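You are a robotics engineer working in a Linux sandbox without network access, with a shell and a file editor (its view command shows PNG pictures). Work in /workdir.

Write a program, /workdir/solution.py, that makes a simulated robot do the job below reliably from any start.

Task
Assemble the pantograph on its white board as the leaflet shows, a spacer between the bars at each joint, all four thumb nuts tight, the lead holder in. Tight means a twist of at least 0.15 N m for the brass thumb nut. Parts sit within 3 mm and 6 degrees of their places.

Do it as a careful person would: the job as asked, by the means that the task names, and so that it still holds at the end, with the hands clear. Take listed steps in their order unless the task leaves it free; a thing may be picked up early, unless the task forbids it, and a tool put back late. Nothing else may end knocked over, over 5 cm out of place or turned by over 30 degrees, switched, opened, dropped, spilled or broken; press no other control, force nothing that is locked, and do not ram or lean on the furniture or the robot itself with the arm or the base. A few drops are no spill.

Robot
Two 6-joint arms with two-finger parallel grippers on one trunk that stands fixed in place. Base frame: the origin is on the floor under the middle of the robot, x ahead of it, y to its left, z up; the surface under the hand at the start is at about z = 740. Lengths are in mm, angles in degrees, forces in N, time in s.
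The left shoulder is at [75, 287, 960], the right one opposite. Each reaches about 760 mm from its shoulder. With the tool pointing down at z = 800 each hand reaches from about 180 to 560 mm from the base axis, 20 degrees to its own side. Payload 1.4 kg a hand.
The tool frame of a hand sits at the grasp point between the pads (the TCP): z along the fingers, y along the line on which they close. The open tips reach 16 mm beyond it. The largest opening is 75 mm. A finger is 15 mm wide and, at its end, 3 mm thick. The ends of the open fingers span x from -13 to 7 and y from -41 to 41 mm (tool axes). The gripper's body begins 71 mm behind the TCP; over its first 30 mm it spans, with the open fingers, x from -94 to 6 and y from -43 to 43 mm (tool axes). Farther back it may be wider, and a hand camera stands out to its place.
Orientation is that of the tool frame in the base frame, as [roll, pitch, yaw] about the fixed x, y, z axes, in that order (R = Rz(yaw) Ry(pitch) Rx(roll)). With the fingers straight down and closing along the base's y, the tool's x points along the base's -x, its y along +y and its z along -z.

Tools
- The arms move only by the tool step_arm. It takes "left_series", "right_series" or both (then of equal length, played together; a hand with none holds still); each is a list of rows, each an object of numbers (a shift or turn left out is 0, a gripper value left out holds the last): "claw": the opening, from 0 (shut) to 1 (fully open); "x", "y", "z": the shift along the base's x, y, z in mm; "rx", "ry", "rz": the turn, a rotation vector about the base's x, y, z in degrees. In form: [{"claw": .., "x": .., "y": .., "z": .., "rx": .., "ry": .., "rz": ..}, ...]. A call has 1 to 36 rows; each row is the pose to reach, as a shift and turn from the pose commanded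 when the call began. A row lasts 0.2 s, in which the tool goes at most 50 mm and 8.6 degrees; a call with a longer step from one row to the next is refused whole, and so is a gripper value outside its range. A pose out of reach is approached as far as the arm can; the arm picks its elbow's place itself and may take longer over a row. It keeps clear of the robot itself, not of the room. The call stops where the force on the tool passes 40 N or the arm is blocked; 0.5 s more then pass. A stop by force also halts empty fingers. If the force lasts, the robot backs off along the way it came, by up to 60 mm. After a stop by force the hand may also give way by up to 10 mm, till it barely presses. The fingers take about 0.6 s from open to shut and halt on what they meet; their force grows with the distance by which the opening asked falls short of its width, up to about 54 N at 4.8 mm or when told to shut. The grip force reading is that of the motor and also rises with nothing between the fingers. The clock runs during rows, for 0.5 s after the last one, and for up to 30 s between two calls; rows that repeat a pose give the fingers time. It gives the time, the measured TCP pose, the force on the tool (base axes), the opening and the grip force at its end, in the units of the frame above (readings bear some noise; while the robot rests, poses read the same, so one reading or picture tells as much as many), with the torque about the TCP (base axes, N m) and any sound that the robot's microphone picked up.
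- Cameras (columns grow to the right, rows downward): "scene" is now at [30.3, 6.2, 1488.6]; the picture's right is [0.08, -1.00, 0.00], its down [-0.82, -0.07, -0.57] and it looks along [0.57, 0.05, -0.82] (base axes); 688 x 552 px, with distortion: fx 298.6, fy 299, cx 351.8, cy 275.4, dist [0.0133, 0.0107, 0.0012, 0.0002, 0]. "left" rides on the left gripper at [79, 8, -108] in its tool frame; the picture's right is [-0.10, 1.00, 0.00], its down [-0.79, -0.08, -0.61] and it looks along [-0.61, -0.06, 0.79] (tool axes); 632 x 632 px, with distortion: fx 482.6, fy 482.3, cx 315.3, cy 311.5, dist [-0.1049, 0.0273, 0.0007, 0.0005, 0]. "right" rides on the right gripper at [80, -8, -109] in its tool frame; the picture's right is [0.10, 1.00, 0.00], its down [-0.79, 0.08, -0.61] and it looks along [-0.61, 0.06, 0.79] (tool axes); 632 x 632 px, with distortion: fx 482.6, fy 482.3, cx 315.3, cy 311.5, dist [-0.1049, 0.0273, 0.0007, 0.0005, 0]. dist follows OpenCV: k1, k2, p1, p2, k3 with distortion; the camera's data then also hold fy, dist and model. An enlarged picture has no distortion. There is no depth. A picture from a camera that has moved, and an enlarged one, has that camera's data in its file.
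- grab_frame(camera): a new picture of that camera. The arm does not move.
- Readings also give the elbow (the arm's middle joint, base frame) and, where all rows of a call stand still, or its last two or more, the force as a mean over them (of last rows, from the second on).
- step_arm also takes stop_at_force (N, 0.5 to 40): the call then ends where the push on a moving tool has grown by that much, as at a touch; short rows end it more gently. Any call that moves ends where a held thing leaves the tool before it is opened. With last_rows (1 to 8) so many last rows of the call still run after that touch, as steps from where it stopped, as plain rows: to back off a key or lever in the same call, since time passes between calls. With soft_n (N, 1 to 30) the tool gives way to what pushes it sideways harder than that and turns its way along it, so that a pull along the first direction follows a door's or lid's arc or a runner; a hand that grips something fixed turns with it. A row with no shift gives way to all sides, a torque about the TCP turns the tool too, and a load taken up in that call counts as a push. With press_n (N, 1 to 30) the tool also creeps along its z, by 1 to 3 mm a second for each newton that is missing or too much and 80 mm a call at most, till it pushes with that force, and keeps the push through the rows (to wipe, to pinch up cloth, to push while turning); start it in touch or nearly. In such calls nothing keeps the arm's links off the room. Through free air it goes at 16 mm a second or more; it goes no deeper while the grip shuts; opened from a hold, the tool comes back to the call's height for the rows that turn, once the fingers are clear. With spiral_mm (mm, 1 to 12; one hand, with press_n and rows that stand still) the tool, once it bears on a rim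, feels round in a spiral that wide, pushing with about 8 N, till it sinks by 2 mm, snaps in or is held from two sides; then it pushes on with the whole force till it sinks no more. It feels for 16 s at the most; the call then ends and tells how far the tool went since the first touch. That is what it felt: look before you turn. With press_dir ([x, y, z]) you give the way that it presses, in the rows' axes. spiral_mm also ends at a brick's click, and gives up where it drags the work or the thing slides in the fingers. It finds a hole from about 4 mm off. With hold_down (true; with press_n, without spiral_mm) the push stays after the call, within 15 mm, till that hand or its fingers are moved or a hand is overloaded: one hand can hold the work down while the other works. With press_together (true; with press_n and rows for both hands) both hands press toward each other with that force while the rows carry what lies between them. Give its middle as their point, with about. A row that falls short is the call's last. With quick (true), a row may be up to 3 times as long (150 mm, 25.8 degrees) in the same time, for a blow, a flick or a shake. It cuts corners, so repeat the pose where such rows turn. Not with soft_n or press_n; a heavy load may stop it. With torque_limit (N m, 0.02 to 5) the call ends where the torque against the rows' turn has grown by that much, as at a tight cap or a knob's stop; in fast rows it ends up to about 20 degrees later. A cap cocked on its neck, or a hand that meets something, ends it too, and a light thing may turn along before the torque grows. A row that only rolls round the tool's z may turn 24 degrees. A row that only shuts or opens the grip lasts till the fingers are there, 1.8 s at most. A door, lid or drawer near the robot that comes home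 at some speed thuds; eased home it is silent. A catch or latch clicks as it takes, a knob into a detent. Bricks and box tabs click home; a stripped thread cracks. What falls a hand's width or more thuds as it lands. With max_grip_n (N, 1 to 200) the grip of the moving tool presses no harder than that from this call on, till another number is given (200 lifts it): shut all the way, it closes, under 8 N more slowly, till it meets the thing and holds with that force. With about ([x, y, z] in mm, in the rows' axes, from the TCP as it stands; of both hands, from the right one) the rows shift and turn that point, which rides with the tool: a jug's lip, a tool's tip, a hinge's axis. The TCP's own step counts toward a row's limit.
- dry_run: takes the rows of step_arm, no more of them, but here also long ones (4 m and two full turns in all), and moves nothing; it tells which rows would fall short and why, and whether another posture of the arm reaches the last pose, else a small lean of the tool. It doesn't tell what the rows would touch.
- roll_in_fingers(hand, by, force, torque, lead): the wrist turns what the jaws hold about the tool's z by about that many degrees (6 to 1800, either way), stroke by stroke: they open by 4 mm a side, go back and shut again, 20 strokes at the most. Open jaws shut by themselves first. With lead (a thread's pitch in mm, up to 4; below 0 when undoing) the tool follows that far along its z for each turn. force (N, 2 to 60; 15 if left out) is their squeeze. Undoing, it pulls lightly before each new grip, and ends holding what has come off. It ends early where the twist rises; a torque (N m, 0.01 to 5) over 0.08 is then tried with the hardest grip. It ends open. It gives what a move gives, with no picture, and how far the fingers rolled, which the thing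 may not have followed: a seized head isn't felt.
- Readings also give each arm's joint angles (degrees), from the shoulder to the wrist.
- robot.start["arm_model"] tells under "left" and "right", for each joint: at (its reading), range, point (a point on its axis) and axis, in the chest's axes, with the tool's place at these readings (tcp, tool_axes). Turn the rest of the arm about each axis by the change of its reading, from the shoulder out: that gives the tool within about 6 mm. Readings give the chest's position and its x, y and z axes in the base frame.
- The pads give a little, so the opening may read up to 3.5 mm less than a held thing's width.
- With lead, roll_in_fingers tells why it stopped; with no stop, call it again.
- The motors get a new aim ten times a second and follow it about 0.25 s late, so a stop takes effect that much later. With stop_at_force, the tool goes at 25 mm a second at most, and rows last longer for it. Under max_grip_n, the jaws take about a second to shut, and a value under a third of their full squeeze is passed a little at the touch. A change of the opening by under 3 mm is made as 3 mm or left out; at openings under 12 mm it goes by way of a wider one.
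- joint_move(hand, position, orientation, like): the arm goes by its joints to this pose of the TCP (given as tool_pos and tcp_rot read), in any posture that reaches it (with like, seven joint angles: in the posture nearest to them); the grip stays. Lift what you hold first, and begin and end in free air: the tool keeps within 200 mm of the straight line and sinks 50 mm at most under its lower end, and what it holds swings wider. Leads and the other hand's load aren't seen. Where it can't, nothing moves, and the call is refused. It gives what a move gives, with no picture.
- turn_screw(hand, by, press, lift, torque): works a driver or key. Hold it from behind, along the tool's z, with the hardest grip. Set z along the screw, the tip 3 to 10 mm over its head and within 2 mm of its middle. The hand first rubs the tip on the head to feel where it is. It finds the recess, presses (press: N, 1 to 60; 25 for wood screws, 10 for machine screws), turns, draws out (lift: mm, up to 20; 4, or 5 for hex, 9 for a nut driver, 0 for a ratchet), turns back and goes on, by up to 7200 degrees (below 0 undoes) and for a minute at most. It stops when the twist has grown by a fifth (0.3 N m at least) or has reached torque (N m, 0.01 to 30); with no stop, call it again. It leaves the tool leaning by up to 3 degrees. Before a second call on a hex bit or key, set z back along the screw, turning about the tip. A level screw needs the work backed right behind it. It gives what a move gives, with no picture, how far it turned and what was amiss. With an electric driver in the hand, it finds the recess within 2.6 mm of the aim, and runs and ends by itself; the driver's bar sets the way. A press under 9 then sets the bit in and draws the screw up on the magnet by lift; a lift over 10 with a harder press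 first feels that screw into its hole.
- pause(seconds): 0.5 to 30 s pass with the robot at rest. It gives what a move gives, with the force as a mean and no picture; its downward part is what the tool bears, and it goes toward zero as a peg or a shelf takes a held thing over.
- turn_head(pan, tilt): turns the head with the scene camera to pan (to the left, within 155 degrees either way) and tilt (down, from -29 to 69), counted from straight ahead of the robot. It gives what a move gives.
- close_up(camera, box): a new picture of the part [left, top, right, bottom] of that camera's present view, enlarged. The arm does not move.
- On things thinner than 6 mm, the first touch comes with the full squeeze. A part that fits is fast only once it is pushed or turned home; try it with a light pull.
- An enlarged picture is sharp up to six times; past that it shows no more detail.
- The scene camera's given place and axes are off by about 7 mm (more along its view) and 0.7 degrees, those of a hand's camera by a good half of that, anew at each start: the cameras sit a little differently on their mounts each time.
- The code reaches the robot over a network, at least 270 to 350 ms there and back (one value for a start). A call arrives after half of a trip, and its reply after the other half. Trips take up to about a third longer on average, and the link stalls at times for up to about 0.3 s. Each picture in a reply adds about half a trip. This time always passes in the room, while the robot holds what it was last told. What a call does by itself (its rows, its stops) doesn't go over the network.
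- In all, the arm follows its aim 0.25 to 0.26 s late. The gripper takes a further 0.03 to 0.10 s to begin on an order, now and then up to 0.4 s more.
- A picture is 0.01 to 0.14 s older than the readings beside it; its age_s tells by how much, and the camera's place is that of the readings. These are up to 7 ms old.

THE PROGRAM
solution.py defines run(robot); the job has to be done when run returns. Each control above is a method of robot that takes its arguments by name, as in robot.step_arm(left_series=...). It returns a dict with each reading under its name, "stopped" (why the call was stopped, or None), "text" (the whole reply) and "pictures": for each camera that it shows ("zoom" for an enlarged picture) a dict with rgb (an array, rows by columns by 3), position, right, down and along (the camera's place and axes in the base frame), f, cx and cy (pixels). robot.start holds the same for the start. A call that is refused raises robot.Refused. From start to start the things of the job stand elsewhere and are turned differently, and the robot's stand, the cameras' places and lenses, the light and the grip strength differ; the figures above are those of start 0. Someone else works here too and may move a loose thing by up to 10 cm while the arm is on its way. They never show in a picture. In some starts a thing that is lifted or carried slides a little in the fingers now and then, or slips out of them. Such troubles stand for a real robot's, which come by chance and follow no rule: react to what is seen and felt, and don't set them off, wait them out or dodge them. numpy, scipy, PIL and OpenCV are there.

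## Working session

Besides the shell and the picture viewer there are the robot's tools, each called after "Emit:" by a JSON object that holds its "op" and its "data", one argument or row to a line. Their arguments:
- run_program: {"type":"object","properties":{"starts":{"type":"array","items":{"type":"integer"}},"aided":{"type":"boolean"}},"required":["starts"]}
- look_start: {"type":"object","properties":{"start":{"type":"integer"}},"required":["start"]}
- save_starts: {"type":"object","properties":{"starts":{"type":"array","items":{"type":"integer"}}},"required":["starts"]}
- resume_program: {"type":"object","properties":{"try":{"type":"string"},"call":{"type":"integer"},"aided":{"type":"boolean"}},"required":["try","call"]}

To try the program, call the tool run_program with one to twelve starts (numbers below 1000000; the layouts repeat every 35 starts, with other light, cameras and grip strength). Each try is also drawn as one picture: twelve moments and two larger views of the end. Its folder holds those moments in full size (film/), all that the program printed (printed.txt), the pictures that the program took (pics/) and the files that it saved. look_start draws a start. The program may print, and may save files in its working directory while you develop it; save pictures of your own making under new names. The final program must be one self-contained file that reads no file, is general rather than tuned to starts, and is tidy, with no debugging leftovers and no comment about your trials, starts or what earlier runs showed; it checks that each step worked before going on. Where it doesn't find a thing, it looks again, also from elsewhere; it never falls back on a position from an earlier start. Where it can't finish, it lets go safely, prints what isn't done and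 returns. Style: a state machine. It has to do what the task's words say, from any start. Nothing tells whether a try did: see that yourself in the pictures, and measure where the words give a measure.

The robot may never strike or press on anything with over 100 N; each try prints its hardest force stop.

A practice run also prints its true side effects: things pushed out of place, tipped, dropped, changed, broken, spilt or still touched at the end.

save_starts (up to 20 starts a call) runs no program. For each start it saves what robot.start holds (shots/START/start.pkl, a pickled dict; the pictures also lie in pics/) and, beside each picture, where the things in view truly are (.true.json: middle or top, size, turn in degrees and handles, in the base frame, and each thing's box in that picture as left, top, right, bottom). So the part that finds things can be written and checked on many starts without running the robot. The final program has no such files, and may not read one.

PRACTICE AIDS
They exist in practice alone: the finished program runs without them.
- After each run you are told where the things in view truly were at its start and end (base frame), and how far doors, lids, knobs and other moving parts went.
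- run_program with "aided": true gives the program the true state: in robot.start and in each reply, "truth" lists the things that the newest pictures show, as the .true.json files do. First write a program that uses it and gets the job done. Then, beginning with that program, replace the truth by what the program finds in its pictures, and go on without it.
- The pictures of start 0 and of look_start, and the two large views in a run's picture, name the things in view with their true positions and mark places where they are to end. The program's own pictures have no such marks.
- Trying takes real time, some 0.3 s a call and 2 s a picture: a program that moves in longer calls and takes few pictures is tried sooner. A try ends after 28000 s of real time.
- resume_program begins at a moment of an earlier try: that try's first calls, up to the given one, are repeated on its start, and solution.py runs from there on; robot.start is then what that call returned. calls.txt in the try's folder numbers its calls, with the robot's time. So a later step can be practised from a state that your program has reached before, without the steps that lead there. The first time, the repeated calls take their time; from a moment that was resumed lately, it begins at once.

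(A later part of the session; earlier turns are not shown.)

```bash
cd /workdir; cat src/job.py
```

```text
# ---------------------------------------------------------------- the job

RUNNING_TORQUE, TIGHT_TORQUE = 0.18, 0.28
BRISK, SLOW = 1.7, 0.25


class State(Enum):
    SURVEY = auto()
    CALIBRATE = auto()
    CHOOSE = auto()
    SEEK = auto()
    FETCH = auto()
    CARRY = auto()
    LAY_DOWN = auto()
    INSERT = auto()
    CHECK = auto()
    REACH_NUT = auto()
    RUN_DOWN = auto()
    TIGHTEN = auto()
    RECOVER = auto()
    FINISH = auto()
    DONE = auto()


class Job:
    """The state machine. Each state is the method of its name, which returns the next state."""

    PATIENCE, HOVER, STUCK, ASTRAY = 14, 3.0, 3.2, 3.5
    WIGGLE = (2, 4, 6, 6, 3, 0, -3, -6, -6, -4, -2, 0)
    NUDGES = ((0, 0), (0, 0), (1.2, 0), (-1.2, 0), (0, 1), (0, -1), (2.3, 0), (-2.3, 0),
              (1.2, 1), (-1.2, -1), (1.2, -1), (-1.2, 1))

    def __init__(self, robot):
        self.robot, self.scene, self.arms = robot, Scene(robot), [Arm(robot, hand) for hand in SIDE]
        self.state, self.arm, self.is_calibrated = State.SURVEY, self.arms[0], False
        self.troubles, self.fewest_open = 0, math.inf
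        self.part = self.route = self.grasp = self.origin = self.destination = self.rest = self.stroke = None

    def run(self):
        while self.state is not State.DONE:
            checkpoint(self)  # DEV
            try:
                self.state = getattr(self, self.state.name.lower())()
            except (Trouble, self.robot.Refused, np.linalg.LinAlgError) as trouble:
                print(f"{self.state.name.lower()}: {trouble}")
                log("TROUBLE", self.state.name, trouble)  # DEV
                self.troubles += 1
                self.state = State.RECOVER if self.troubles < self.PATIENCE + 3 else State.DONE
        for goal in self.open_goals():
            print(f"not done: {goal.name}")

    def open_goals(self):
        done = [part.goal for part in self.scene.parts if part.kind is not NUT or part.tight]
        return [goal for goal in GOALS if goal not in done]

    def use(self, arm):
        """Makes room for an arm, or for the head's view."""
        for other in self.arms:
            if other is not arm:
                other.park(self.scene.skyline())
        self.arm = arm or self.arm

    def clear(self):
        """Lifts the hand in use over everything."""
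        self.arm.travel(self.arm.target, self.scene.skyline())

    def let_go(self):
        self.arm.load = None
        self.arm.grip(self.grasp.width + PLAY)

    # The states.

    def survey(self):
        self.use(None)
        if self.scene.board is None:
            self.robot.turn_head(pan=(0, 8, -8)[self.troubles % 3], tilt=(56, 50)[self.troubles % 2])
        self.scene.survey()
        return State.CHOOSE if self.is_calibrated else State.CALIBRATE

    def calibrate(self):
        for arm in self.arms:
            self.use(arm)
            calibrate(self.scene, arm)
        self.use(None)
        if norm(difference(self.scene.find_board(self.scene.overview()), self.scene.board)) > 2:
            raise Trouble("the board has been moved")
        self.is_calibrated = True
        return State.CHOOSE

    def choose(self):
        """Picks a part for the leaflet's present step, putting off those that are hard to get at.

        Before bars go on, a new survey shows whether the blocks under them are still in their pockets.
        """
        scene, goals = self.scene, self.open_goals()
        if not goals:
            return State.FINISH
        step = next(step for step in STEPS if goals[0] in step)
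        if len(goals) < self.fewest_open:
            self.troubles, self.fewest_open = 0, len(goals)
            if step[0].kind.long and all(goal in goals for goal in step):
                return State.SURVEY
        self.part = next((part for part in scene.parts if part.goal in goals), None)
        if self.part:
            return State.REACH_NUT
        for daring, goal in itertools.product((False, True), [goal for goal in step if goal in goals]):
            routes = [Route(scene, self.arms, part, goal, daring)
                      for part in scene.loose(goal.kind) if part.pose is not None]
            for self.route in sorted(routes, key=lambda route: route.pick(search=False)[0] + route.part.failures):
                if np.isfinite(self.route.pick()[0]):
                    self.part = self.route.part
                    return State.FETCH
        return State.SEEK

    def seek(self):
        """Looks from the hands at parts that seem out of reach, and over the table for those that are missing."""
        scene, kind = self.scene, self.open_goals()[0].kind
        middle, missing = np.mean([T[:3, 3] for T in scene.mats.values()], 0), len(scene.missing())
        for part in scene.loose(kind):
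            if part.pose is not None:
                self.look_for(part)
        for y, x in itertools.product((-300, -120, -470, 60, 240, 420), (90, -70)):
            if len(scene.missing()) >= missing and any(part.kind is kind for part in scene.missing()):
                scene.discover([self.look_at(middle + [x, y, 0])], self.arm.hand, kind)
        if len(scene.missing()) >= missing:
            scene.doubted = []
            raise Trouble(f"no {kind.name} is to be found that can be taken to its place")
        return State.CHOOSE

    def look_for(self, part):
        """Finds a part anew from above, round where it was thought to be."""
        view, believed, part.pose = self.look_at(part.centre), part.body, None
        self.scene.discover([view], self.arm.hand, part.kind)
        self.scene.doubted += [believed] * (part.pose is None)

    def look_at(self, point):
        """A picture of a point from the nearer hand, from a side that changes with each trouble."""
        arm, steps = min(self.arms, key=lambda arm: norm(point - ARM_BASE[arm.hand])), np.arange(20)
        bearing = arm.bearing(point) + 25 * ((self.troubles + 1) % 3 - 1)
        trials = flat(*point, bearing) @ pose(tool_rot(0, 2.0 * steps), stack(-50 - 8 * steps, 0, 130))
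        self.use(arm)
        arm.travel(trials[(arm.margin(trials) > 5).argmax()], self.scene.skyline(), FULL_OPENING)
        view = arm.look()
        self.scene.note_grey(arm.hand, view)
        overlay(view, self.scene.bodies())  # DEV
        return view

    def fetch(self):
        """Takes a close look at the part and picks it up, unless it lies otherwise than was thought."""
        scene, route, part = self.scene, self.route, self.part
        cost, arm, self.grasp = route.pick()
        log("FETCH", route.goal.name, arm.hand, "cost", cost, "at", part.centre, "lean", 180 - tilt(self.grasp.at(part.pose)), "width", self.grasp.width, "skew", self.grasp.skew, "slack", route.slack, "roll", self.grasp.at(part.pose)[2, 1], "margin", arm.margin(self.grasp.at(part.pose)))  # DEV
        if np.isinf(cost):
            return State.CHOOSE
        self.use(arm)
        believed, skyline, gap = part.pose, scene.skyline(), self.grasp.width + PLAY
        arm.travel(viewpoint(scene, arm, part, self.grasp.at(believed), skyline, gap), skyline, gap)
        seen = sight_loose(scene, arm, part)
        if seen is None:
            self.look_for(part)
            return self.think_again()
        hovering = route.relief.clearance(seen, part.kind.shape.skin)
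        part.pose, tool = raised(seen, -hovering * (abs(hovering) < 4)), self.grasp.at(seen)
        has_moved = (norm(difference(part.pose, believed).reshape(2, 3)) > [8, 12]).any()
        if has_moved or not route.allows(arm, self.grasp.at(part.pose), self.grasp.width):
            return self.think_again()
        arm.travel(tool, skyline)
        arm.settle(tool, 1.3)
        room = route.relief.clearance(self.grasp.at(part.pose), *gripper_points(self.grasp.width)[2])
        if room < 2.0 and part.kind.size[2] < 5:
            arm.lift(-3.0, 10.0)
        self.origin = arm.target
        arm.grip(0.0)
        log("gripped", arm.gap, difference(arm.pose, tool))  # DEV
        if not max(self.grasp.width - 4.5, 1.5) < arm.gap < self.grasp.width + 3.5:
            self.let_go()
            raise Trouble(f"the fingers missed the {part.kind.name}")
        slip = apply(inv(tool), arm.pose[:3, 3]) * [1, 0, 1]
        arm.load, part.pose = Body(part.kind.shape, pose(p=-slip) @ inv(self.grasp.tool)), None
        self.clear()
        covers = [replace(body, margin=4.0) for body in scene.bodies()]
        if hidden(apply(arm.carried.pose, part.kind.core), (arm.pose @ arm.mount)[:3, 3], covers).any():
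            arm.travel(raised(arm.target, 45), skyline)
        sight_load(arm, part.kind, either_way=part.kind is BLUE)
        return State.CARRY

    def think_again(self):
        """Plans anew for a part that lies otherwise than was thought; now and then after a new survey."""
        if self.part.pose is None or self.part.failures % 4 == 3:
            raise Trouble(f"the {self.part.kind.name} is not where it was")
        self.part.failures += 1
        return State.CHOOSE

    def carry(self):
        """Takes the part over the place that suits the way it is held, and chooses anew if it has slid on the way."""
        arm = self.arm
        for _ in range(3):
            self.destination, self.rest = self.route.place(arm, self.grasp.width)
            log("CARRY", self.rest is None, apply(self.destination, self.part.kind.centre), "lean", 180 - tilt(self.destination @ inv(arm.load.pose)))  # DEV
            arm.travel(self.destination @ inv(arm.load.pose), self.scene.skyline())
            if not sight_load(arm, self.part.kind):
                break
        return State.INSERT if self.rest is None else State.LAY_DOWN

    def lay_down(self):
        arm, tool = self.arm, self.destination @ inv(self.arm.load.pose)
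        arm.move(raised(tool, arm.target[2, 3] - tool[2, 3]))
        arm.move(raised(tool, 6.0))
        arm.lift(-9.0, 15.0)
        arm.relax()
        self.let_go()
        self.part.pose = self.rest
        self.clear()
        return State.FETCH

    def insert(self):
        """Lowers the part onto its seat; where it meets something, it backs off, looks and tries beside."""
        scene, arm, goal, part = self.scene, self.arm, self.route.goal, self.part
        place, edge = raised(inv(scene.board) @ self.destination, -goal.drop), goal.depth
        with contextlib.suppress(Dropped):
            for nudge in self.NUDGES:
                edge = self.sink(self.line_up(place, nudge, edge), edge)
                if edge is None:
                    break
                sight_load(arm, goal.kind)
            else:
                raise Trouble(f"the {goal.kind.name} does not go in")
            arm.lift(-goal.press, 15.0)
            log("  pressed", difference(arm.carried.pose, scene.board @ place), status(arm))  # DEV
            arm.relax()
        self.let_go()
        part.pose, part.goal = raised(scene.board @ goal.seat, goal.drop * (goal.kind is NUT)), goal
        self.clear()
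        return State.CHECK

    def line_up(self, place, nudge, edge):
        """Holds the part just above an edge, by what the camera shows. Returns the seat's pose as last seen."""
        arm, goal = self.arm, self.route.goal
        leeway = 2.5 if edge < goal.depth - 3 else np.inf
        for look in range(6):
            seat = sight_board(self.scene, arm) @ place
            wanted = shifted(seat, turn(2, arm.bearing(seat[:3, 3])) @ [*nudge, edge + self.HOVER])
            miss = apply(arm.carried.pose, goal.kind.ends) - apply(wanted, goal.kind.ends)
            log("  line", nudge, edge, miss.round(1).tolist(), difference(arm.carried.pose, wanted)[3:])  # DEV
            if norm(miss[:, :2]).max() < 0.6 + 0.1 * look and np.abs(miss[:, 2]).max() < 1.5:
                break
            share = min(1.0, leeway / norm(miss).max()) * (0.85 if look else 1.0)
            change = difference(wanted, arm.carried.pose) * share
            arm.approach(displaced(arm.target @ arm.load.pose, change) @ inv(arm.load.pose))
        if norm(difference(arm.carried.pose, wanted)[:2]) > self.ASTRAY:
            raise Trouble(f"the {goal.kind.name} does not come over its place")
        return seat

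    def sink(self, seat, edge):
        """Lowers the part past an edge in steps. Returns the height at which it meets something, or None."""
        arm, goal, height = self.arm, self.route.goal, edge + self.HOVER
        for lower in np.linspace(edge, goal.drop, math.ceil((edge - goal.drop) / 8) + 1)[1:]:
            arm.lift(lower - height, 15.0)
            if goal.kind.long:
                sight_load(arm, goal.kind)
            elif self.height_over(seat) > lower + self.STUCK:
                log("  wiggle", lower, "over", self.height_over(seat) - lower, "off", difference(arm.carried.pose, seat), status(arm))  # DEV
                self.wiggle(seat)
            reached, height = self.height_over(seat), lower
            log("  step", lower, "over", reached - lower, "off", difference(arm.carried.pose, seat), status(arm))  # DEV
            if reached > lower + self.STUCK:
                arm.lift(reached + self.HOVER - lower)
                return min(reached, goal.depth)
        return None

    def height_over(self, seat):
        ends = self.part.kind.ends
        return (apply(self.arm.carried.pose, ends) - apply(seat, ends))[:, 2].max()

    def wiggle(self, seat):
        """Turns the part to and fro on its seat, as far as the hand has room."""
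        arm = self.arm
        tools = twist(seat, stack(0, 0, -1.5, 0, 0, self.WIGGLE)) @ arm.target
        arm.play([*(tool for tool in tools if self.route.allows(arm, tool, self.grasp.width)), arm.target])

    def check(self):
        """Makes sure that the part just let go sits in its place; in doubt, it looks from farther back."""
        scene, arm, part = self.scene, self.arm, self.part
        for step in ((0, 0, 0), (-60, 0, 20)):
            arm.travel(shifted(arm.target, turn(2, arm.bearing(part.centre)) @ step), scene.skyline(), FULL_OPENING)
            seen = sight_mounted(scene, arm, part)
            if part.fits(seen):
                part.failures = 0
                return State.CHOOSE
        part.goal, part.pose = None, seen
        raise Trouble(f"the {part.kind.name} does not sit in its place")

    def reach_nut(self):
        """Brings the open fingers round the nut that is not yet tight."""
        scene, nut = self.scene, self.part
        for _ in range(2):
            arm, self.stroke = plan_strokes(scene, self.arms, nut, self.arm)
            log("TIGHTEN", nut.goal.name, arm.hand, len(self.stroke), 180 - tilt(self.stroke[0]), arm.margin(nut.pose @ self.stroke).min())  # DEV
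            middle = self.stroke[len(self.stroke) // 2]
            self.use(arm)
            arm.travel(nut.pose @ middle, scene.skyline(), NUT_WIDTH + PLAY)
            sight_board(scene, arm)
            if arm.margin(nut.pose @ self.stroke).min() > 3:
                break
        if nut.failures and sight_mounted(scene, arm, nut) is None:
            nut.goal, nut.pose, nut.turned = None, None, 0.0
            raise Trouble("the nut has left its stud")
        arm.move(nut.pose @ middle)
        return State.RUN_DOWN

    def run_down(self):
        """Turns the nut down its stud in long, brisk strokes till it binds."""
        while not self.twist_nut(0, len(self.stroke), RUNNING_TORQUE, BRISK if self.part.turned < 4.9 * 360 else 1.0):
            pass
        return State.TIGHTEN

    def tighten(self):
        """Twists the nut in short, slow strokes till it has held the full torque twice running."""
        nut, first, held, begun = self.part, max(len(self.stroke) // 2 - 4, 0), 0, self.part.turned
        while held < 2:
            before = nut.turned
            if before > begun + 120:
                return State.RUN_DOWN
            stopped = self.twist_nut(first, first + 9, TIGHT_TORQUE, SLOW)
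            held = held + 1 if stopped and (nut.turned - before < 20 or not held) else 0
        self.reach_back(len(self.stroke) // 2, None)
        nut.pose = self.scene.board @ nut.goal.seat
        self.clear()
        if not nut.fits(sight_mounted(self.scene, self.arm, nut)):
            raise Trouble("the nut binds above its seat")
        nut.tight = True
        return State.CHOOSE

    def reach_back(self, index, gap):
        """Lets the nut go, turns the hand round it to a pose of the stroke and goes to an opening there."""
        arm, tools = self.arm, self.part.pose @ self.stroke
        at = norm(difference(tools, arm.pose)[:, 3:]).argmin()
        here = pose(arm.pose[:3, :3], tools[at, :3, 3])
        path = np.r_[here[None], tools[np.linspace(at, index, abs(at - index) + 1).round().astype(int)]]
        opened = [here, *eased(path, arm.paces(path) / BRISK), path[-1]]
        arm.play([here, *opened, path[-1]], [None, *[NUT_WIDTH + PLAY - 2] * len(opened), gap], quick=True)

    def twist_nut(self, first, last, torque, haste):
        """Turns the nut through a part of the stroke, bearing down on it. Tells whether that met the torque."""
        arm, nut = self.arm, self.part
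        if nut.turned > 360 * (nut.goal.drop + 3):
            nut.turned -= 360
            raise Trouble("the nut turns without binding")
        self.reach_back(first, 0.0)
        if abs(arm.gap - NUT_WIDTH + 1.5) > 3:
            raise Trouble("the fingers missed the nut")
        start, path = arm.pose, raised(nut.pose, -5.0) @ self.stroke[first:last]
        stopped = arm.play([path[0], *eased(path, arm.paces(path) / haste)], torque_limit=torque, quick=haste > 1)
        nut.turned += (20 - heading((arm.pose @ inv(start))[:3, 0])) % 360 - 20
        nut.pose = raised(self.scene.board @ nut.goal.seat, max(nut.goal.drop - nut.turned / 360, 0.0))
        log("  stroke", nut.turned, stopped, status(arm), difference(arm.pose, arm.target))  # DEV
        return stopped

    def recover(self):
        """Frees the hand, putting back what it still holds, and then looks at the scene anew."""
        arm = self.arm
        if self.part:
            self.part.failures += 1
        self.part = None
        if arm.load and arm.gap > 1.5:
            self.clear()
            arm.travel(self.origin, self.scene.skyline())
            arm.move(self.origin, 40.0)
        if arm.load:
            self.let_go()
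        elif arm.gap < NUT_WIDTH + 3 and not arm.parked:
            arm.relax()
            arm.grip(arm.gap + PLAY)
        return State.SURVEY if self.troubles < self.PATIENCE else State.FINISH

    def finish(self):
        self.use(None)
        return State.DONE


def run(robot):
    robot = spy(robot)  # DEV
    return resume(robot).run()  # DEV
    Job(robot).run()
```

```bash
cd /workdir; cat src/sight.py; cat src/pics.py; cat src/replay.py
```

```text
# ---------------------------------------------------------------- close looks from a hand

def refit(view, bodies, frame, covers, *searches):
    """Aligns bodies by searches that grow ever wider, for as long as the fit is poor and they clearly better it.

    A search is the support under which it is made, the expected size of the motion, and its trial motions.
    """
    scale, best = view.scale(frame[:3, 3]), None
    reaches = np.round(np.geomspace(max(1.3 * scale, 6), max(scale / 4, 2), 7)).astype(int)
    for support, sigma, vectors in searches:
        if best is None or best.support < support:
            fit = align([(view, bodies)], frame, sigma, vectors, max(1.5, 0.5 * scale), 3, covers, reaches=reaches)
            log("    search", support, fit.support, fit.count, fit.vector)  # DEV
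            if best is None or fit.support > 1.3 * best.support and fit.support * fit.count > best.support * best.count:
                best = fit
    return best


def calibrate(scene, arm):
    """Learns an arm's errors from views of the board and of the mat on its side, in various postures."""
    board, mat = scene.board, scene.mats[RACK if arm.side > 0 else STANDS]
    postures = ((board, 0, 20, 110, 0, 5), (board, -50, -60, 60, 35, 15), (board, -50, -30, 60, -40, -10),
                (board, -10, 0, 55, 0, 35), (board, 40, 40, 60, -30, 20), (board, 40, 0, 70, 30, 25),
                (board, 20, 60, 70, 70, 0), (board, 20, 60, 70, -70, 0),
                (mat, 30, -120, 90, 0, 15), (mat, -80, 0, 110, 0, -5), (mat, 30, 70, 110, 0, 15))
    arm.samples, steps = [], np.arange(25)
    for plate, x, y, z, yaw, pitch in postures:
        point, rough = apply(plate, [x, y * arm.side, z]), len(arm.samples) < 2
        inward = turn(2, arm.bearing(point)) @ -EX
        trials = pose(tool_rot(arm.bearing(point) + yaw, np.minimum(pitch + 2.5 * steps, 44)),
                      point + 8 * steps[:, None] * inward)
        arm.travel(trials[(arm.margin(trials) > 7).argmax()], scene.skyline(), margin=45.0 if rough else 16.0)
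        if arm.mount is arm.told_mount:
            arm.find_mount()
            arm.grip(FULL_OPENING)
        everything = [body for body in scene.bodies() if body.shape is not LEAFLET]
        sight_self(scene, arm, scene.assembly() if plate is board else everything)
    log(arm.hand, "error", arm.error, scene.greys)  # DEV
    if len(arm.samples) < 6:
        raise Trouble(f"the {arm.hand} camera did not find the board often enough")


def sight_self(scene, arm, bodies):
    """Adds to an arm's calibration by a view of bodies whose poses are known."""
    view, covers, sigma = arm.look(), scene.bodies(), [9, 9, 9, 5, 5, 5]
    axis = view.camera[:3, 2]
    frame = pose(view.camera[:3, :3], view.eye + axis * min((BOARD_TOP - view.eye[2]) / min(axis[2], -0.1), 300))
    near, far = grid((14, 1), (14, 1), 0, 0, 0, (2, 1)), grid((36, 3), (36, 3), (16, 8), (7, 3.5), (7, 3.5), (6, 3))
    for vectors, blur in ((near, 2.0), (far, 4.0))[not arm.samples:]:
        rough = align([(view, bodies)], frame, sigma, vectors, blur, 5, covers, reaches=(14, 10, 8, 6, 4, 3, 2, 2))
        log("    search", blur, rough.support, rough.vector)  # DEV
        overlay(view, moved(bodies, rough.motion))  # DEV
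        if rough.support > 0.62:
            shots = [(view, moved(bodies, rough.motion))]
            fit = fit_edges(shots, pose(p=arm.pose[:3, 3]), sigma, reaches=(2,), covers=covers)
            view.camera = inv(fit.motion @ rough.motion) @ view.camera
            log(arm.hand, "sight", difference(view.camera @ inv(arm.mount), arm.pose), np.sqrt(np.diag(fit.covariance)), fit.support, fit.count)  # DEV
            arm.learn(view.camera @ inv(arm.mount), fit.covariance)
            return scene.note_grey(arm.hand, view)


def viewpoint(scene, arm, part, tool, skyline, gap):
    """A pose over everything, as near to a tool pose as gives the hand's camera a free view of a part."""
    back, aside, upright = combinations((0, 40, 80), (0, 30, -30, 60, -60), (0, 20)).T
    frame, covers = flat(*tool[:3, 3], heading(tool[:3, 1]) - 90), scene.bodies(part)
    poses = arm.above(twist(frame, stack(-back, aside, 0, 0, upright, 0)) @ tool, skyline, gap)
    views = [replace(arm.lens, camera=T @ arm.mount, covers=[Body(finger_solids(round(gap)), T, 1.0)]) for T in poses]
    shown = np.array([visible_edges(view, [part.body], covers, spacing=0).shape[1] for view in views])
    costs = 0.001 * (back + abs(aside)) + 0.003 * upright + (arm.margin(poses) < -2)
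    merits = np.minimum(shown / max(shown.max(), 1), 0.7) - costs
    log("  viewpoint", back[merits.argmax()], aside[merits.argmax()], upright[merits.argmax()], shown[0], shown[merits.argmax()], shown.max())  # DEV
    return poses[merits.argmax()]


def sight_loose(scene, arm, part):
    """The pose in which the hand sees a loose part near its known place, or None."""
    kind, lean = part.kind, tilt(part.pose)
    view, step = arm.look(part.centre, kind.span + 30), min(6.0, 120 / kind.span)
    rocks = 8.0 if np.abs(lean - tilt(kind.level)).min() > 5 else 0.3
    spin, turns = (0.1, 0) if kind.turns > 4 and abs(lean - 90) > 85 else (8, (3 * step, step))
    fit = refit(view, [part.body], flat(*part.centre, heading(part.pose[:3, 0])), scene.bodies(part),
                (1.0, [6, 6, 1.5, rocks, rocks, spin], grid((10, 1), (10, 1), 0, 0, 0, turns)),
                (0.6, [9, 9, 6, rocks + 1, rocks + 1, spin], grid((18, 1.5), (18, 1.5), (9, 4.5), 0, 0, turns)),
                (0.75 * kind.long, [9, 9, 6, 5, 8, 8], grid((12, 3), (10, 1), (6, 6), 0, (12, 2), (8, 1))))
    log("loose", kind.name, fit.vector, fit.support, fit.count, versus(fit.motion @ part.pose, kind))  # DEV
    overlay(view, moved([part.body], fit.motion), scene.bodies(part))  # DEV
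    return fit.motion @ part.pose if fit.support > 0.55 else None


def sight_load(arm, kind, either_way=False):
    """Measures how the part lies between the fingers: much as before, unless it has clearly slid. Tells whether it has.

    If asked to, it also tries the part end for end.
    """
    view, step = arm.look(apply(arm.carried.pose, kind.centre), kind.span + 20), min(4.0, 240 / kind.span)
    askew, ways = (6 * step, 1.5 * step), arm.carried.pose @ flat(0, 0, 0, [0, 180] if either_way else [0])
    fits = [refit(view, [Body(kind.shape, way)], arm.pose @ pose(p=PADS), (),
                  (1.0, [1.2, 0.5, 1.2, 0.4, 0.5, 0.4], grid((2, 1), 0, (2, 1), 0, 0, 0)),
                  (0.75, [4, 1, 4, 3, 10, 3], grid((9, 1), 0, (9, 1), 0, (5 * step, step), 0)),
                  (0.5, [4, 2, 4, 10, 20, 10], grid((6, 1.5), (1.5, 1.5), (6, 1.5), askew, (40, 10), askew)))
            for way in ways]
    chosen = -1 if fits[-1].support > fits[0].support + 0.06 else 0
    fit, seen = fits[chosen], fits[chosen].motion @ ways[chosen]
    log("load", kind.name, fit.vector, fit.support, fit.count, versus(seen, kind), *[f.support for f in fits[1:]])  # DEV
    overlay(view, [Body(kind.shape, seen)])  # DEV
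    if fit.support < 0.35:
        raise Trouble(f"the {kind.name} is not to be seen between the fingers")
    arm.load.pose = inv(arm.pose) @ seen
    return norm(fit.vector) > 2.5


def sight_board(scene, arm):
    """The pose in which the hand sees the board. The scene follows if the board has shifted."""
    view, covers = arm.look(), scene.bodies() + ([arm.carried] if arm.load else [])
    fit = refit(view, scene.assembly(), pose(p=stack(*arm.pose[:2, 3], BOARD_TOP)), covers,
                (1.0, [4, 4, 0.8, 0.15, 0.15, 1.5], grid((8, 1), (8, 1), 0, 0, 0, (2, 0.5))),
                (0.6, [8, 8, 3, 1, 1, 3], grid((16, 1), (16, 1), (3, 3), 0, 0, (4, 1))))
    log("board", fit.vector, fit.support, fit.count)  # DEV
    overlay(view, moved(scene.assembly(), fit.motion), covers)  # DEV
    if fit.support < 0.45:
        raise Trouble("the board is not where it was")
    seen = fit.motion @ scene.board
    scene.move_board(seen)
    return seen


def sight_mounted(scene, arm, part):
    """The pose on the board in which the hand sees a part at, above or beside its seat, or None."""
    error = sight_board(scene, arm) @ inv(scene.board)
    view, covers = arm.look(part.centre + 4 * EZ, part.kind.span + 40), scene.bodies(part)
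    view.camera = inv(error) @ view.camera
    aside, rocks = ((1, 1), (6, 1)) if part.kind.long else ((10, 1), 0)
    fit = refit(view, [part.body], part.pose, covers,
                (1.0, [1.2, 1.2, 0.7, 0.7, 0.7, 1], grid((2, 1), (2, 1), 0, 0, 0, 0)),
                (0.75, [aside[0], aside[0], 8, 3, 4, 2], grid(aside, aside, (9, 1), 0, rocks, 0) + [0, 0, 7, 0, 0, 0]))
    log("mounted", part.kind.name, fit.vector, fit.support, fit.count, versus(fit.motion @ part.pose, part.kind))  # DEV
    overlay(view, moved([part.body], fit.motion), covers)  # DEV
    return fit.motion @ part.pose if fit.support > 0.45 else None
"""pics.py RUN cols size calls…: montage of the program's own pictures by call number"""
import sys,glob,os,cv2,numpy as np,json
def pmap(d):
    calls=[(int(l.split()[0]),l.split()[1]) for l in open(d+'/calls.txt') if l.split()[3] in('grab_frame','close_up')]
    files=sorted((f for f in glob.glob(d+'/pics/*.png') if not os.path.basename(f).startswith('000')),key=lambda f:int(os.path.basename(f).split('_')[0]))
    assert len(calls)==len(files),(len(calls),len(files))
    return {c:(f,t) for (c,t),f in zip(calls,files)}
if __name__=='__main__':
    d=glob.glob('/workdir/runs/'+sys.argv[1])[0]; cols,size=int(sys.argv[2]),int(sys.argv[3]); m=pmap(d); want=[]
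    for a in sys.argv[4:]:
        lo,hi=(a.split('-')*2)[:2] if '-' not in a else a.split('-'); want+=[c for c in m if int(lo)<=c<=int(hi)]
    ims=[]
    for c in want:
        im=cv2.imread(m[c][0]); im=((im/255.)**0.75*255).astype(np.uint8); im=cv2.resize(im,(size,size),interpolation=cv2.INTER_AREA)
        cv2.putText(im,f'{c} {m[c][1]}',(3,16),0,0.5,(255,255,0),1,cv2.LINE_AA); ims.append(im)
    ims+=[ims[0]*0]*(-len(ims)%cols)
    cv2.imwrite('/tmp/m.png',np.vstack([np.hstack(ims[i:i+cols]) for i in range(0,len(ims),cols)]))
"""Offline replay of a final-build try from its pictures: survey and calibration."""
import sys; sys.path.insert(0,'/workdir/src')
import lib
from lib import *
from pics import pmap
np.set_printoptions(precision=1)
class Tape:
    Refused=KeyError
    def __init__(s,d,start):
        s.m=pmap(d); s.order=sorted(s.m); s.k=0; s.start=pickle.load(open(f'/workdir/shots/{start}/start.pkl','rb'))
    def at(s,c): s.k=s.order.index(c); return s
    def nxt(s):
        s.k+=1; return loadfile(s.m[s.order[s.k-1]][0])
    def grab_frame(s,camera): return {'pictures':{camera:s.nxt()}}
    def close_up(s,camera,box): return {'pictures':{'zoom':s.nxt()}}
    def turn_head(s,**k): pass
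def begin(d,start):
    tape=Tape(d,start); job=Job(tape)
    for arm in job.arms:
        def play(poses,gap=None,arm=arm,**k):
            if gap is not None and np.ndim(gap)==0: arm.gap=gap
        arm.play=play; arm.travel=lambda *a,**k:None
    job.survey(); job.calibrate()
    return tape,job
```

```bash
cd /workdir; sed -n '1070,1320p' runs/039_start193/calls.txt | tr '\n' ';' | sed 's/ s step_arm/ S/g; s/ s grab_frame/ G/g; s/ s close_up/ C/g'; echo; ls runs/039_start193/pics | grep png | sed -n '330,480p' | tr '\n' ' '
```

```text
1070 2127.2 S;1071 2128.4 S;1072 2129.6 S;1073 2130.9 S;1074 2132.4 S;1075 2132.7 G;1076 2133.6 C;1077 2136.0 S;1078 2136.3 G;1079 2137.2 C;1080 2143.1 S;1081 2143.4 G;1082 2144.1 C;1083 2144.9 C;1084 2145.7 C;1085 2146.3 C;1086 2154.3 S;1087 2154.6 C;1088 2160.4 S;1089 2160.7 C;1090 2162.3 S;1091 2163.8 S;1092 2165.2 S;1093 2166.4 S;1094 2167.9 S;1095 2168.2 C;1096 2175.2 S;1097 2175.7 C;1098 2176.3 G;1099 2178.8 S;1100 2179.2 G;1101 2181.6 S;1102 2181.9 G;1103 2184.7 S;1104 2185.9 S;1105 2187.2 S;1106 2188.4 S;1107 2189.7 S;1108 2191.2 S;1109 2191.5 G;1110 2192.3 C;1111 2194.8 S;1112 2195.1 G;1113 2195.9 C;1114 2201.7 S;1115 2202.1 G;1116 2202.8 C;1117 2203.7 C;1118 2204.6 C;1119 2205.2 C;1120 2214.4 S;1121 2214.8 C;1122 2220.1 S;1123 2220.4 C;1124 2222.2 S;1125 2223.7 S;1126 2224.9 S;1127 2226.2 S;1128 2227.7 S;1129 2228.0 C;1130 2230.7 S;1131 2231.0 C;1132 2231.8 G;1133 2234.9 S;1134 2235.2 G;1135 2238.1 S;1136 2238.4 G;1137 2241.5 S;1138 2241.8 G;1139 2244.7 S;1140 2245.0 G;1141 2247.7 S;1142 2248.0 G;1143 2251.1 S;1144 2252.4 S;1145 2253.6 S;1146 2254.8 S;1147 2256.2 S;1148 2257.9 S;1149 2258.3 G;1150 2259.6 C;1151 2262.2 S;1152 2262.6 G;1153 2263.6 C;1154 2269.8 S;1155 2270.2 G;1156 2271.1 C;1157 2272.4 C;1158 2273.4 C;1159 2274.1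 C;1160 2284.8 S;1161 2285.1 C;1162 2292.5 S;1163 2299.5 S;1164 2299.9 C;1165 2301.7 S;1166 2303.2 S;1167 2304.4 S;1168 2305.9 S;1169 2306.2 C;1170 2308.2 S;1171 2308.5 C;1172 2309.6 G;1173 2312.6 S;1174 2312.9 G;1175 2315.8 S;1176 2316.2 G;1177 2319.4 S;1178 2322.8 S;1179 2324.1 S;1180 2324.4 C;1181 2325.5 G;1182 2328.3 S;1183 2328.6 G;1184 2331.4 S;1185 2331.7 G;1186 2334.7 S;1187 2335.0 G;1188 2337.9 S;1189 2338.3 G;1190 2341.5 S;1191 2345.0 S;1192 2346.3 S;1193 2346.6 C;1194 2347.6 G;1195 2350.4 S;1196 2350.7 G;1197 2353.4 S;1198 2353.8 G;1199 2356.8 S;1200 2358.0 S;1201 2359.2 S;1202 2360.5 S;1203 2361.8 S;1204 2363.3 S;1205 2363.6 G;1206 2365.1 C;1207 2368.1 S;1208 2368.4 G;1209 2369.8 C;1210 2376.9 S;1211 2377.3 G;1212 2378.3 C;1213 2379.7 C;1214 2380.8 C;1215 2381.5 C;1216 2388.3 S;1217 2388.7 C;1218 2390.5 S;1219 2392.0 S;1220 2393.2 S;1221 2394.5 S;1222 2395.7 S;1223 2396.9 S;1224 2398.2 S;1225 2398.6 C;1226 2403.0 S;1227 2403.3 C;1228 2404.2 G;1229 2407.3 S;1230 2407.7 G;1231 2410.5 S;1232 2410.8 G;1233 2413.8 S;1234 2414.1 G;1235 2417.3 S;1236 2418.6 S;1237 2419.8 S;1238 2421.1 S;1239 2422.4 S;1240 2423.9 S;1241 2424.3 G;1242 2425.4 C;1243 2427.6 S;1244 2427.9 G;1245 2430.4 S;1246 2434.1 S;1247 2438.3 S;1248 2443.6 S;1249 2447.8 S;1250 2453.3 S;1251 2457.5 S;1252 2462.9 S;1253 2467.1 S;1254 2472.3 S;1255 2476.6 S;1256 2481.8 S;1257 2486.1 S;1258 2491.1 S;1259 2495.3 S;1260 2500.8 S;1261 2505.0 S;1262 2510.2 S;1263 2514.5 S;1264 2519.7 S;1265 2524.0 S;1266 2529.2 S;1267 2535.3 S;1268 2540.5 S;1269 2547.0 S;1270 2552.2 S;1271 2556.2 S;1272 2559.2 S;1273 2564.5 S;1274 2566.9 S;1275 2568.8 S;1276 2571.1 S;1277 2572.4 S;1278 2572.7 G;1279 2573.9 C;1280 2581.4 S;1281 2587.1 S;1282 2587.5 C;1283 2589.9 S;1284 2592.2 S;1285 2593.4 S;1286 2594.7 S;1287 2596.2 S;1288 2596.6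 C;1289 2600.5 S;1290 2600.8 C;1291 2601.6 G;1292 2604.4 S;1293 2604.7 G;1294 2607.4 S;1295 2607.7 G;1296 2610.4 S;1297 2610.7 G;1298 2613.3 S;1299 2613.6 G;1300 2616.3 S;1301 2616.6 G;1302 2619.6 S;1303 2621.7 S;1304 2623.7 S;1305 2625.8 S;1306 2627.8 S;1307 2629.9 S;1308 2631.1 S;1309 2632.8 S;1310 2634.3 S;1311 2636.0 S;1312 2636.3 G;1313 2637.4 C;1314 2643.4 S;
502_zoom.png 503_right.png 505_right.png 507_right.png 509_right.png 512_right.png 514_right.png 516_zoom.png 518_zoom.png 520_zoom.png 526_right.png 527_zoom.png 530_zoom.png 536_zoom.png 538_zoom.png 539_left.png 541_left.png 543_left.png 545_left.png 549_zoom.png 550_left.png 552_left.png 559_left.png 560_zoom.png 562_left.png 637_left.png 638_zoom.png 640_zoom.png 645_zoom.png 647_zoom.png 648_left.png 650_left.png 652_left.png 660_left.png 661_zoom.png 663_left.png 705_left.png 706_zoom.png 709_zoom.png 715_zoom.png 717_zoom.png 718_right.png 720_right.png 722_right.png 730_right.png 731_zoom.png 733_right.png 787_right.png 788_zoom.png 790_zoom.png 795_zoom.png 800_scene.png 801_zoom.png 802_zoom.png 803_zoom.png 804_zoom.png 806_zoom.png 808_zoom.png 813_zoom.png 815_zoom.png 816_right.png 818_right.png 820_right.png 822_right.png 824_right.png 828_zoom.png 829_right.png 831_right.png 833_right.png 835_right.png 839_zoom.png 840_right.png 842_right.png 844_right.png 848_zoom.png 849_right.png 851_right.png 853_right.png 856_right.png 863_right.png 864_zoom.png 866_right.png 867_zoom.png 869_scene.png 870_zoom.png 871_zoom.png 872_zoom.png 873_zoom.png 875_zoom.png 877_scene.png 878_zoom.png 879_zoom.png 880_zoom.png 881_zoom.png 883_zoom.png 886_zoom.png 893_zoom.png 895_zoom.png 896_left.png 898_left.png 900_left.png 902_left.png 904_left.png 908_zoom.png 909_left.png 911_left.png 913_left.png 915_left.png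 919_zoom.png 920_left.png 924_zoom.png 925_left.png 927_left.png 929_left.png 937_left.png 938_zoom.png 940_left.png 941_zoom.png 943_scene.png 944_zoom.png 945_zoom.png 946_zoom.png 947_zoom.png 949_zoom.png 951_zoom.png 958_zoom.png 960_zoom.png 961_left.png 963_left.png 970_left.png 971_zoom.png 973_left.png 974_zoom.png 976_scene.png 977_zoom.png 978_zoom.png 979_zoom.png 980_zoom.png 982_zoom.png 984_zoom.png 989_zoom.png 991_zoom.png 992_left.png 994_left.png 996_left.png 998_left.png 
```

```bash
cd /workdir; python3 src/pics.py 039_start193 5 300 727-825; cp /tmp/m.png /tmp/m1.png;  python3 src/pics.py 039_start193 4 400 875-879 908-912 943-947 980-984; cp /tmp/m.png /tmp/m2.png
```

```text
(no output)
```

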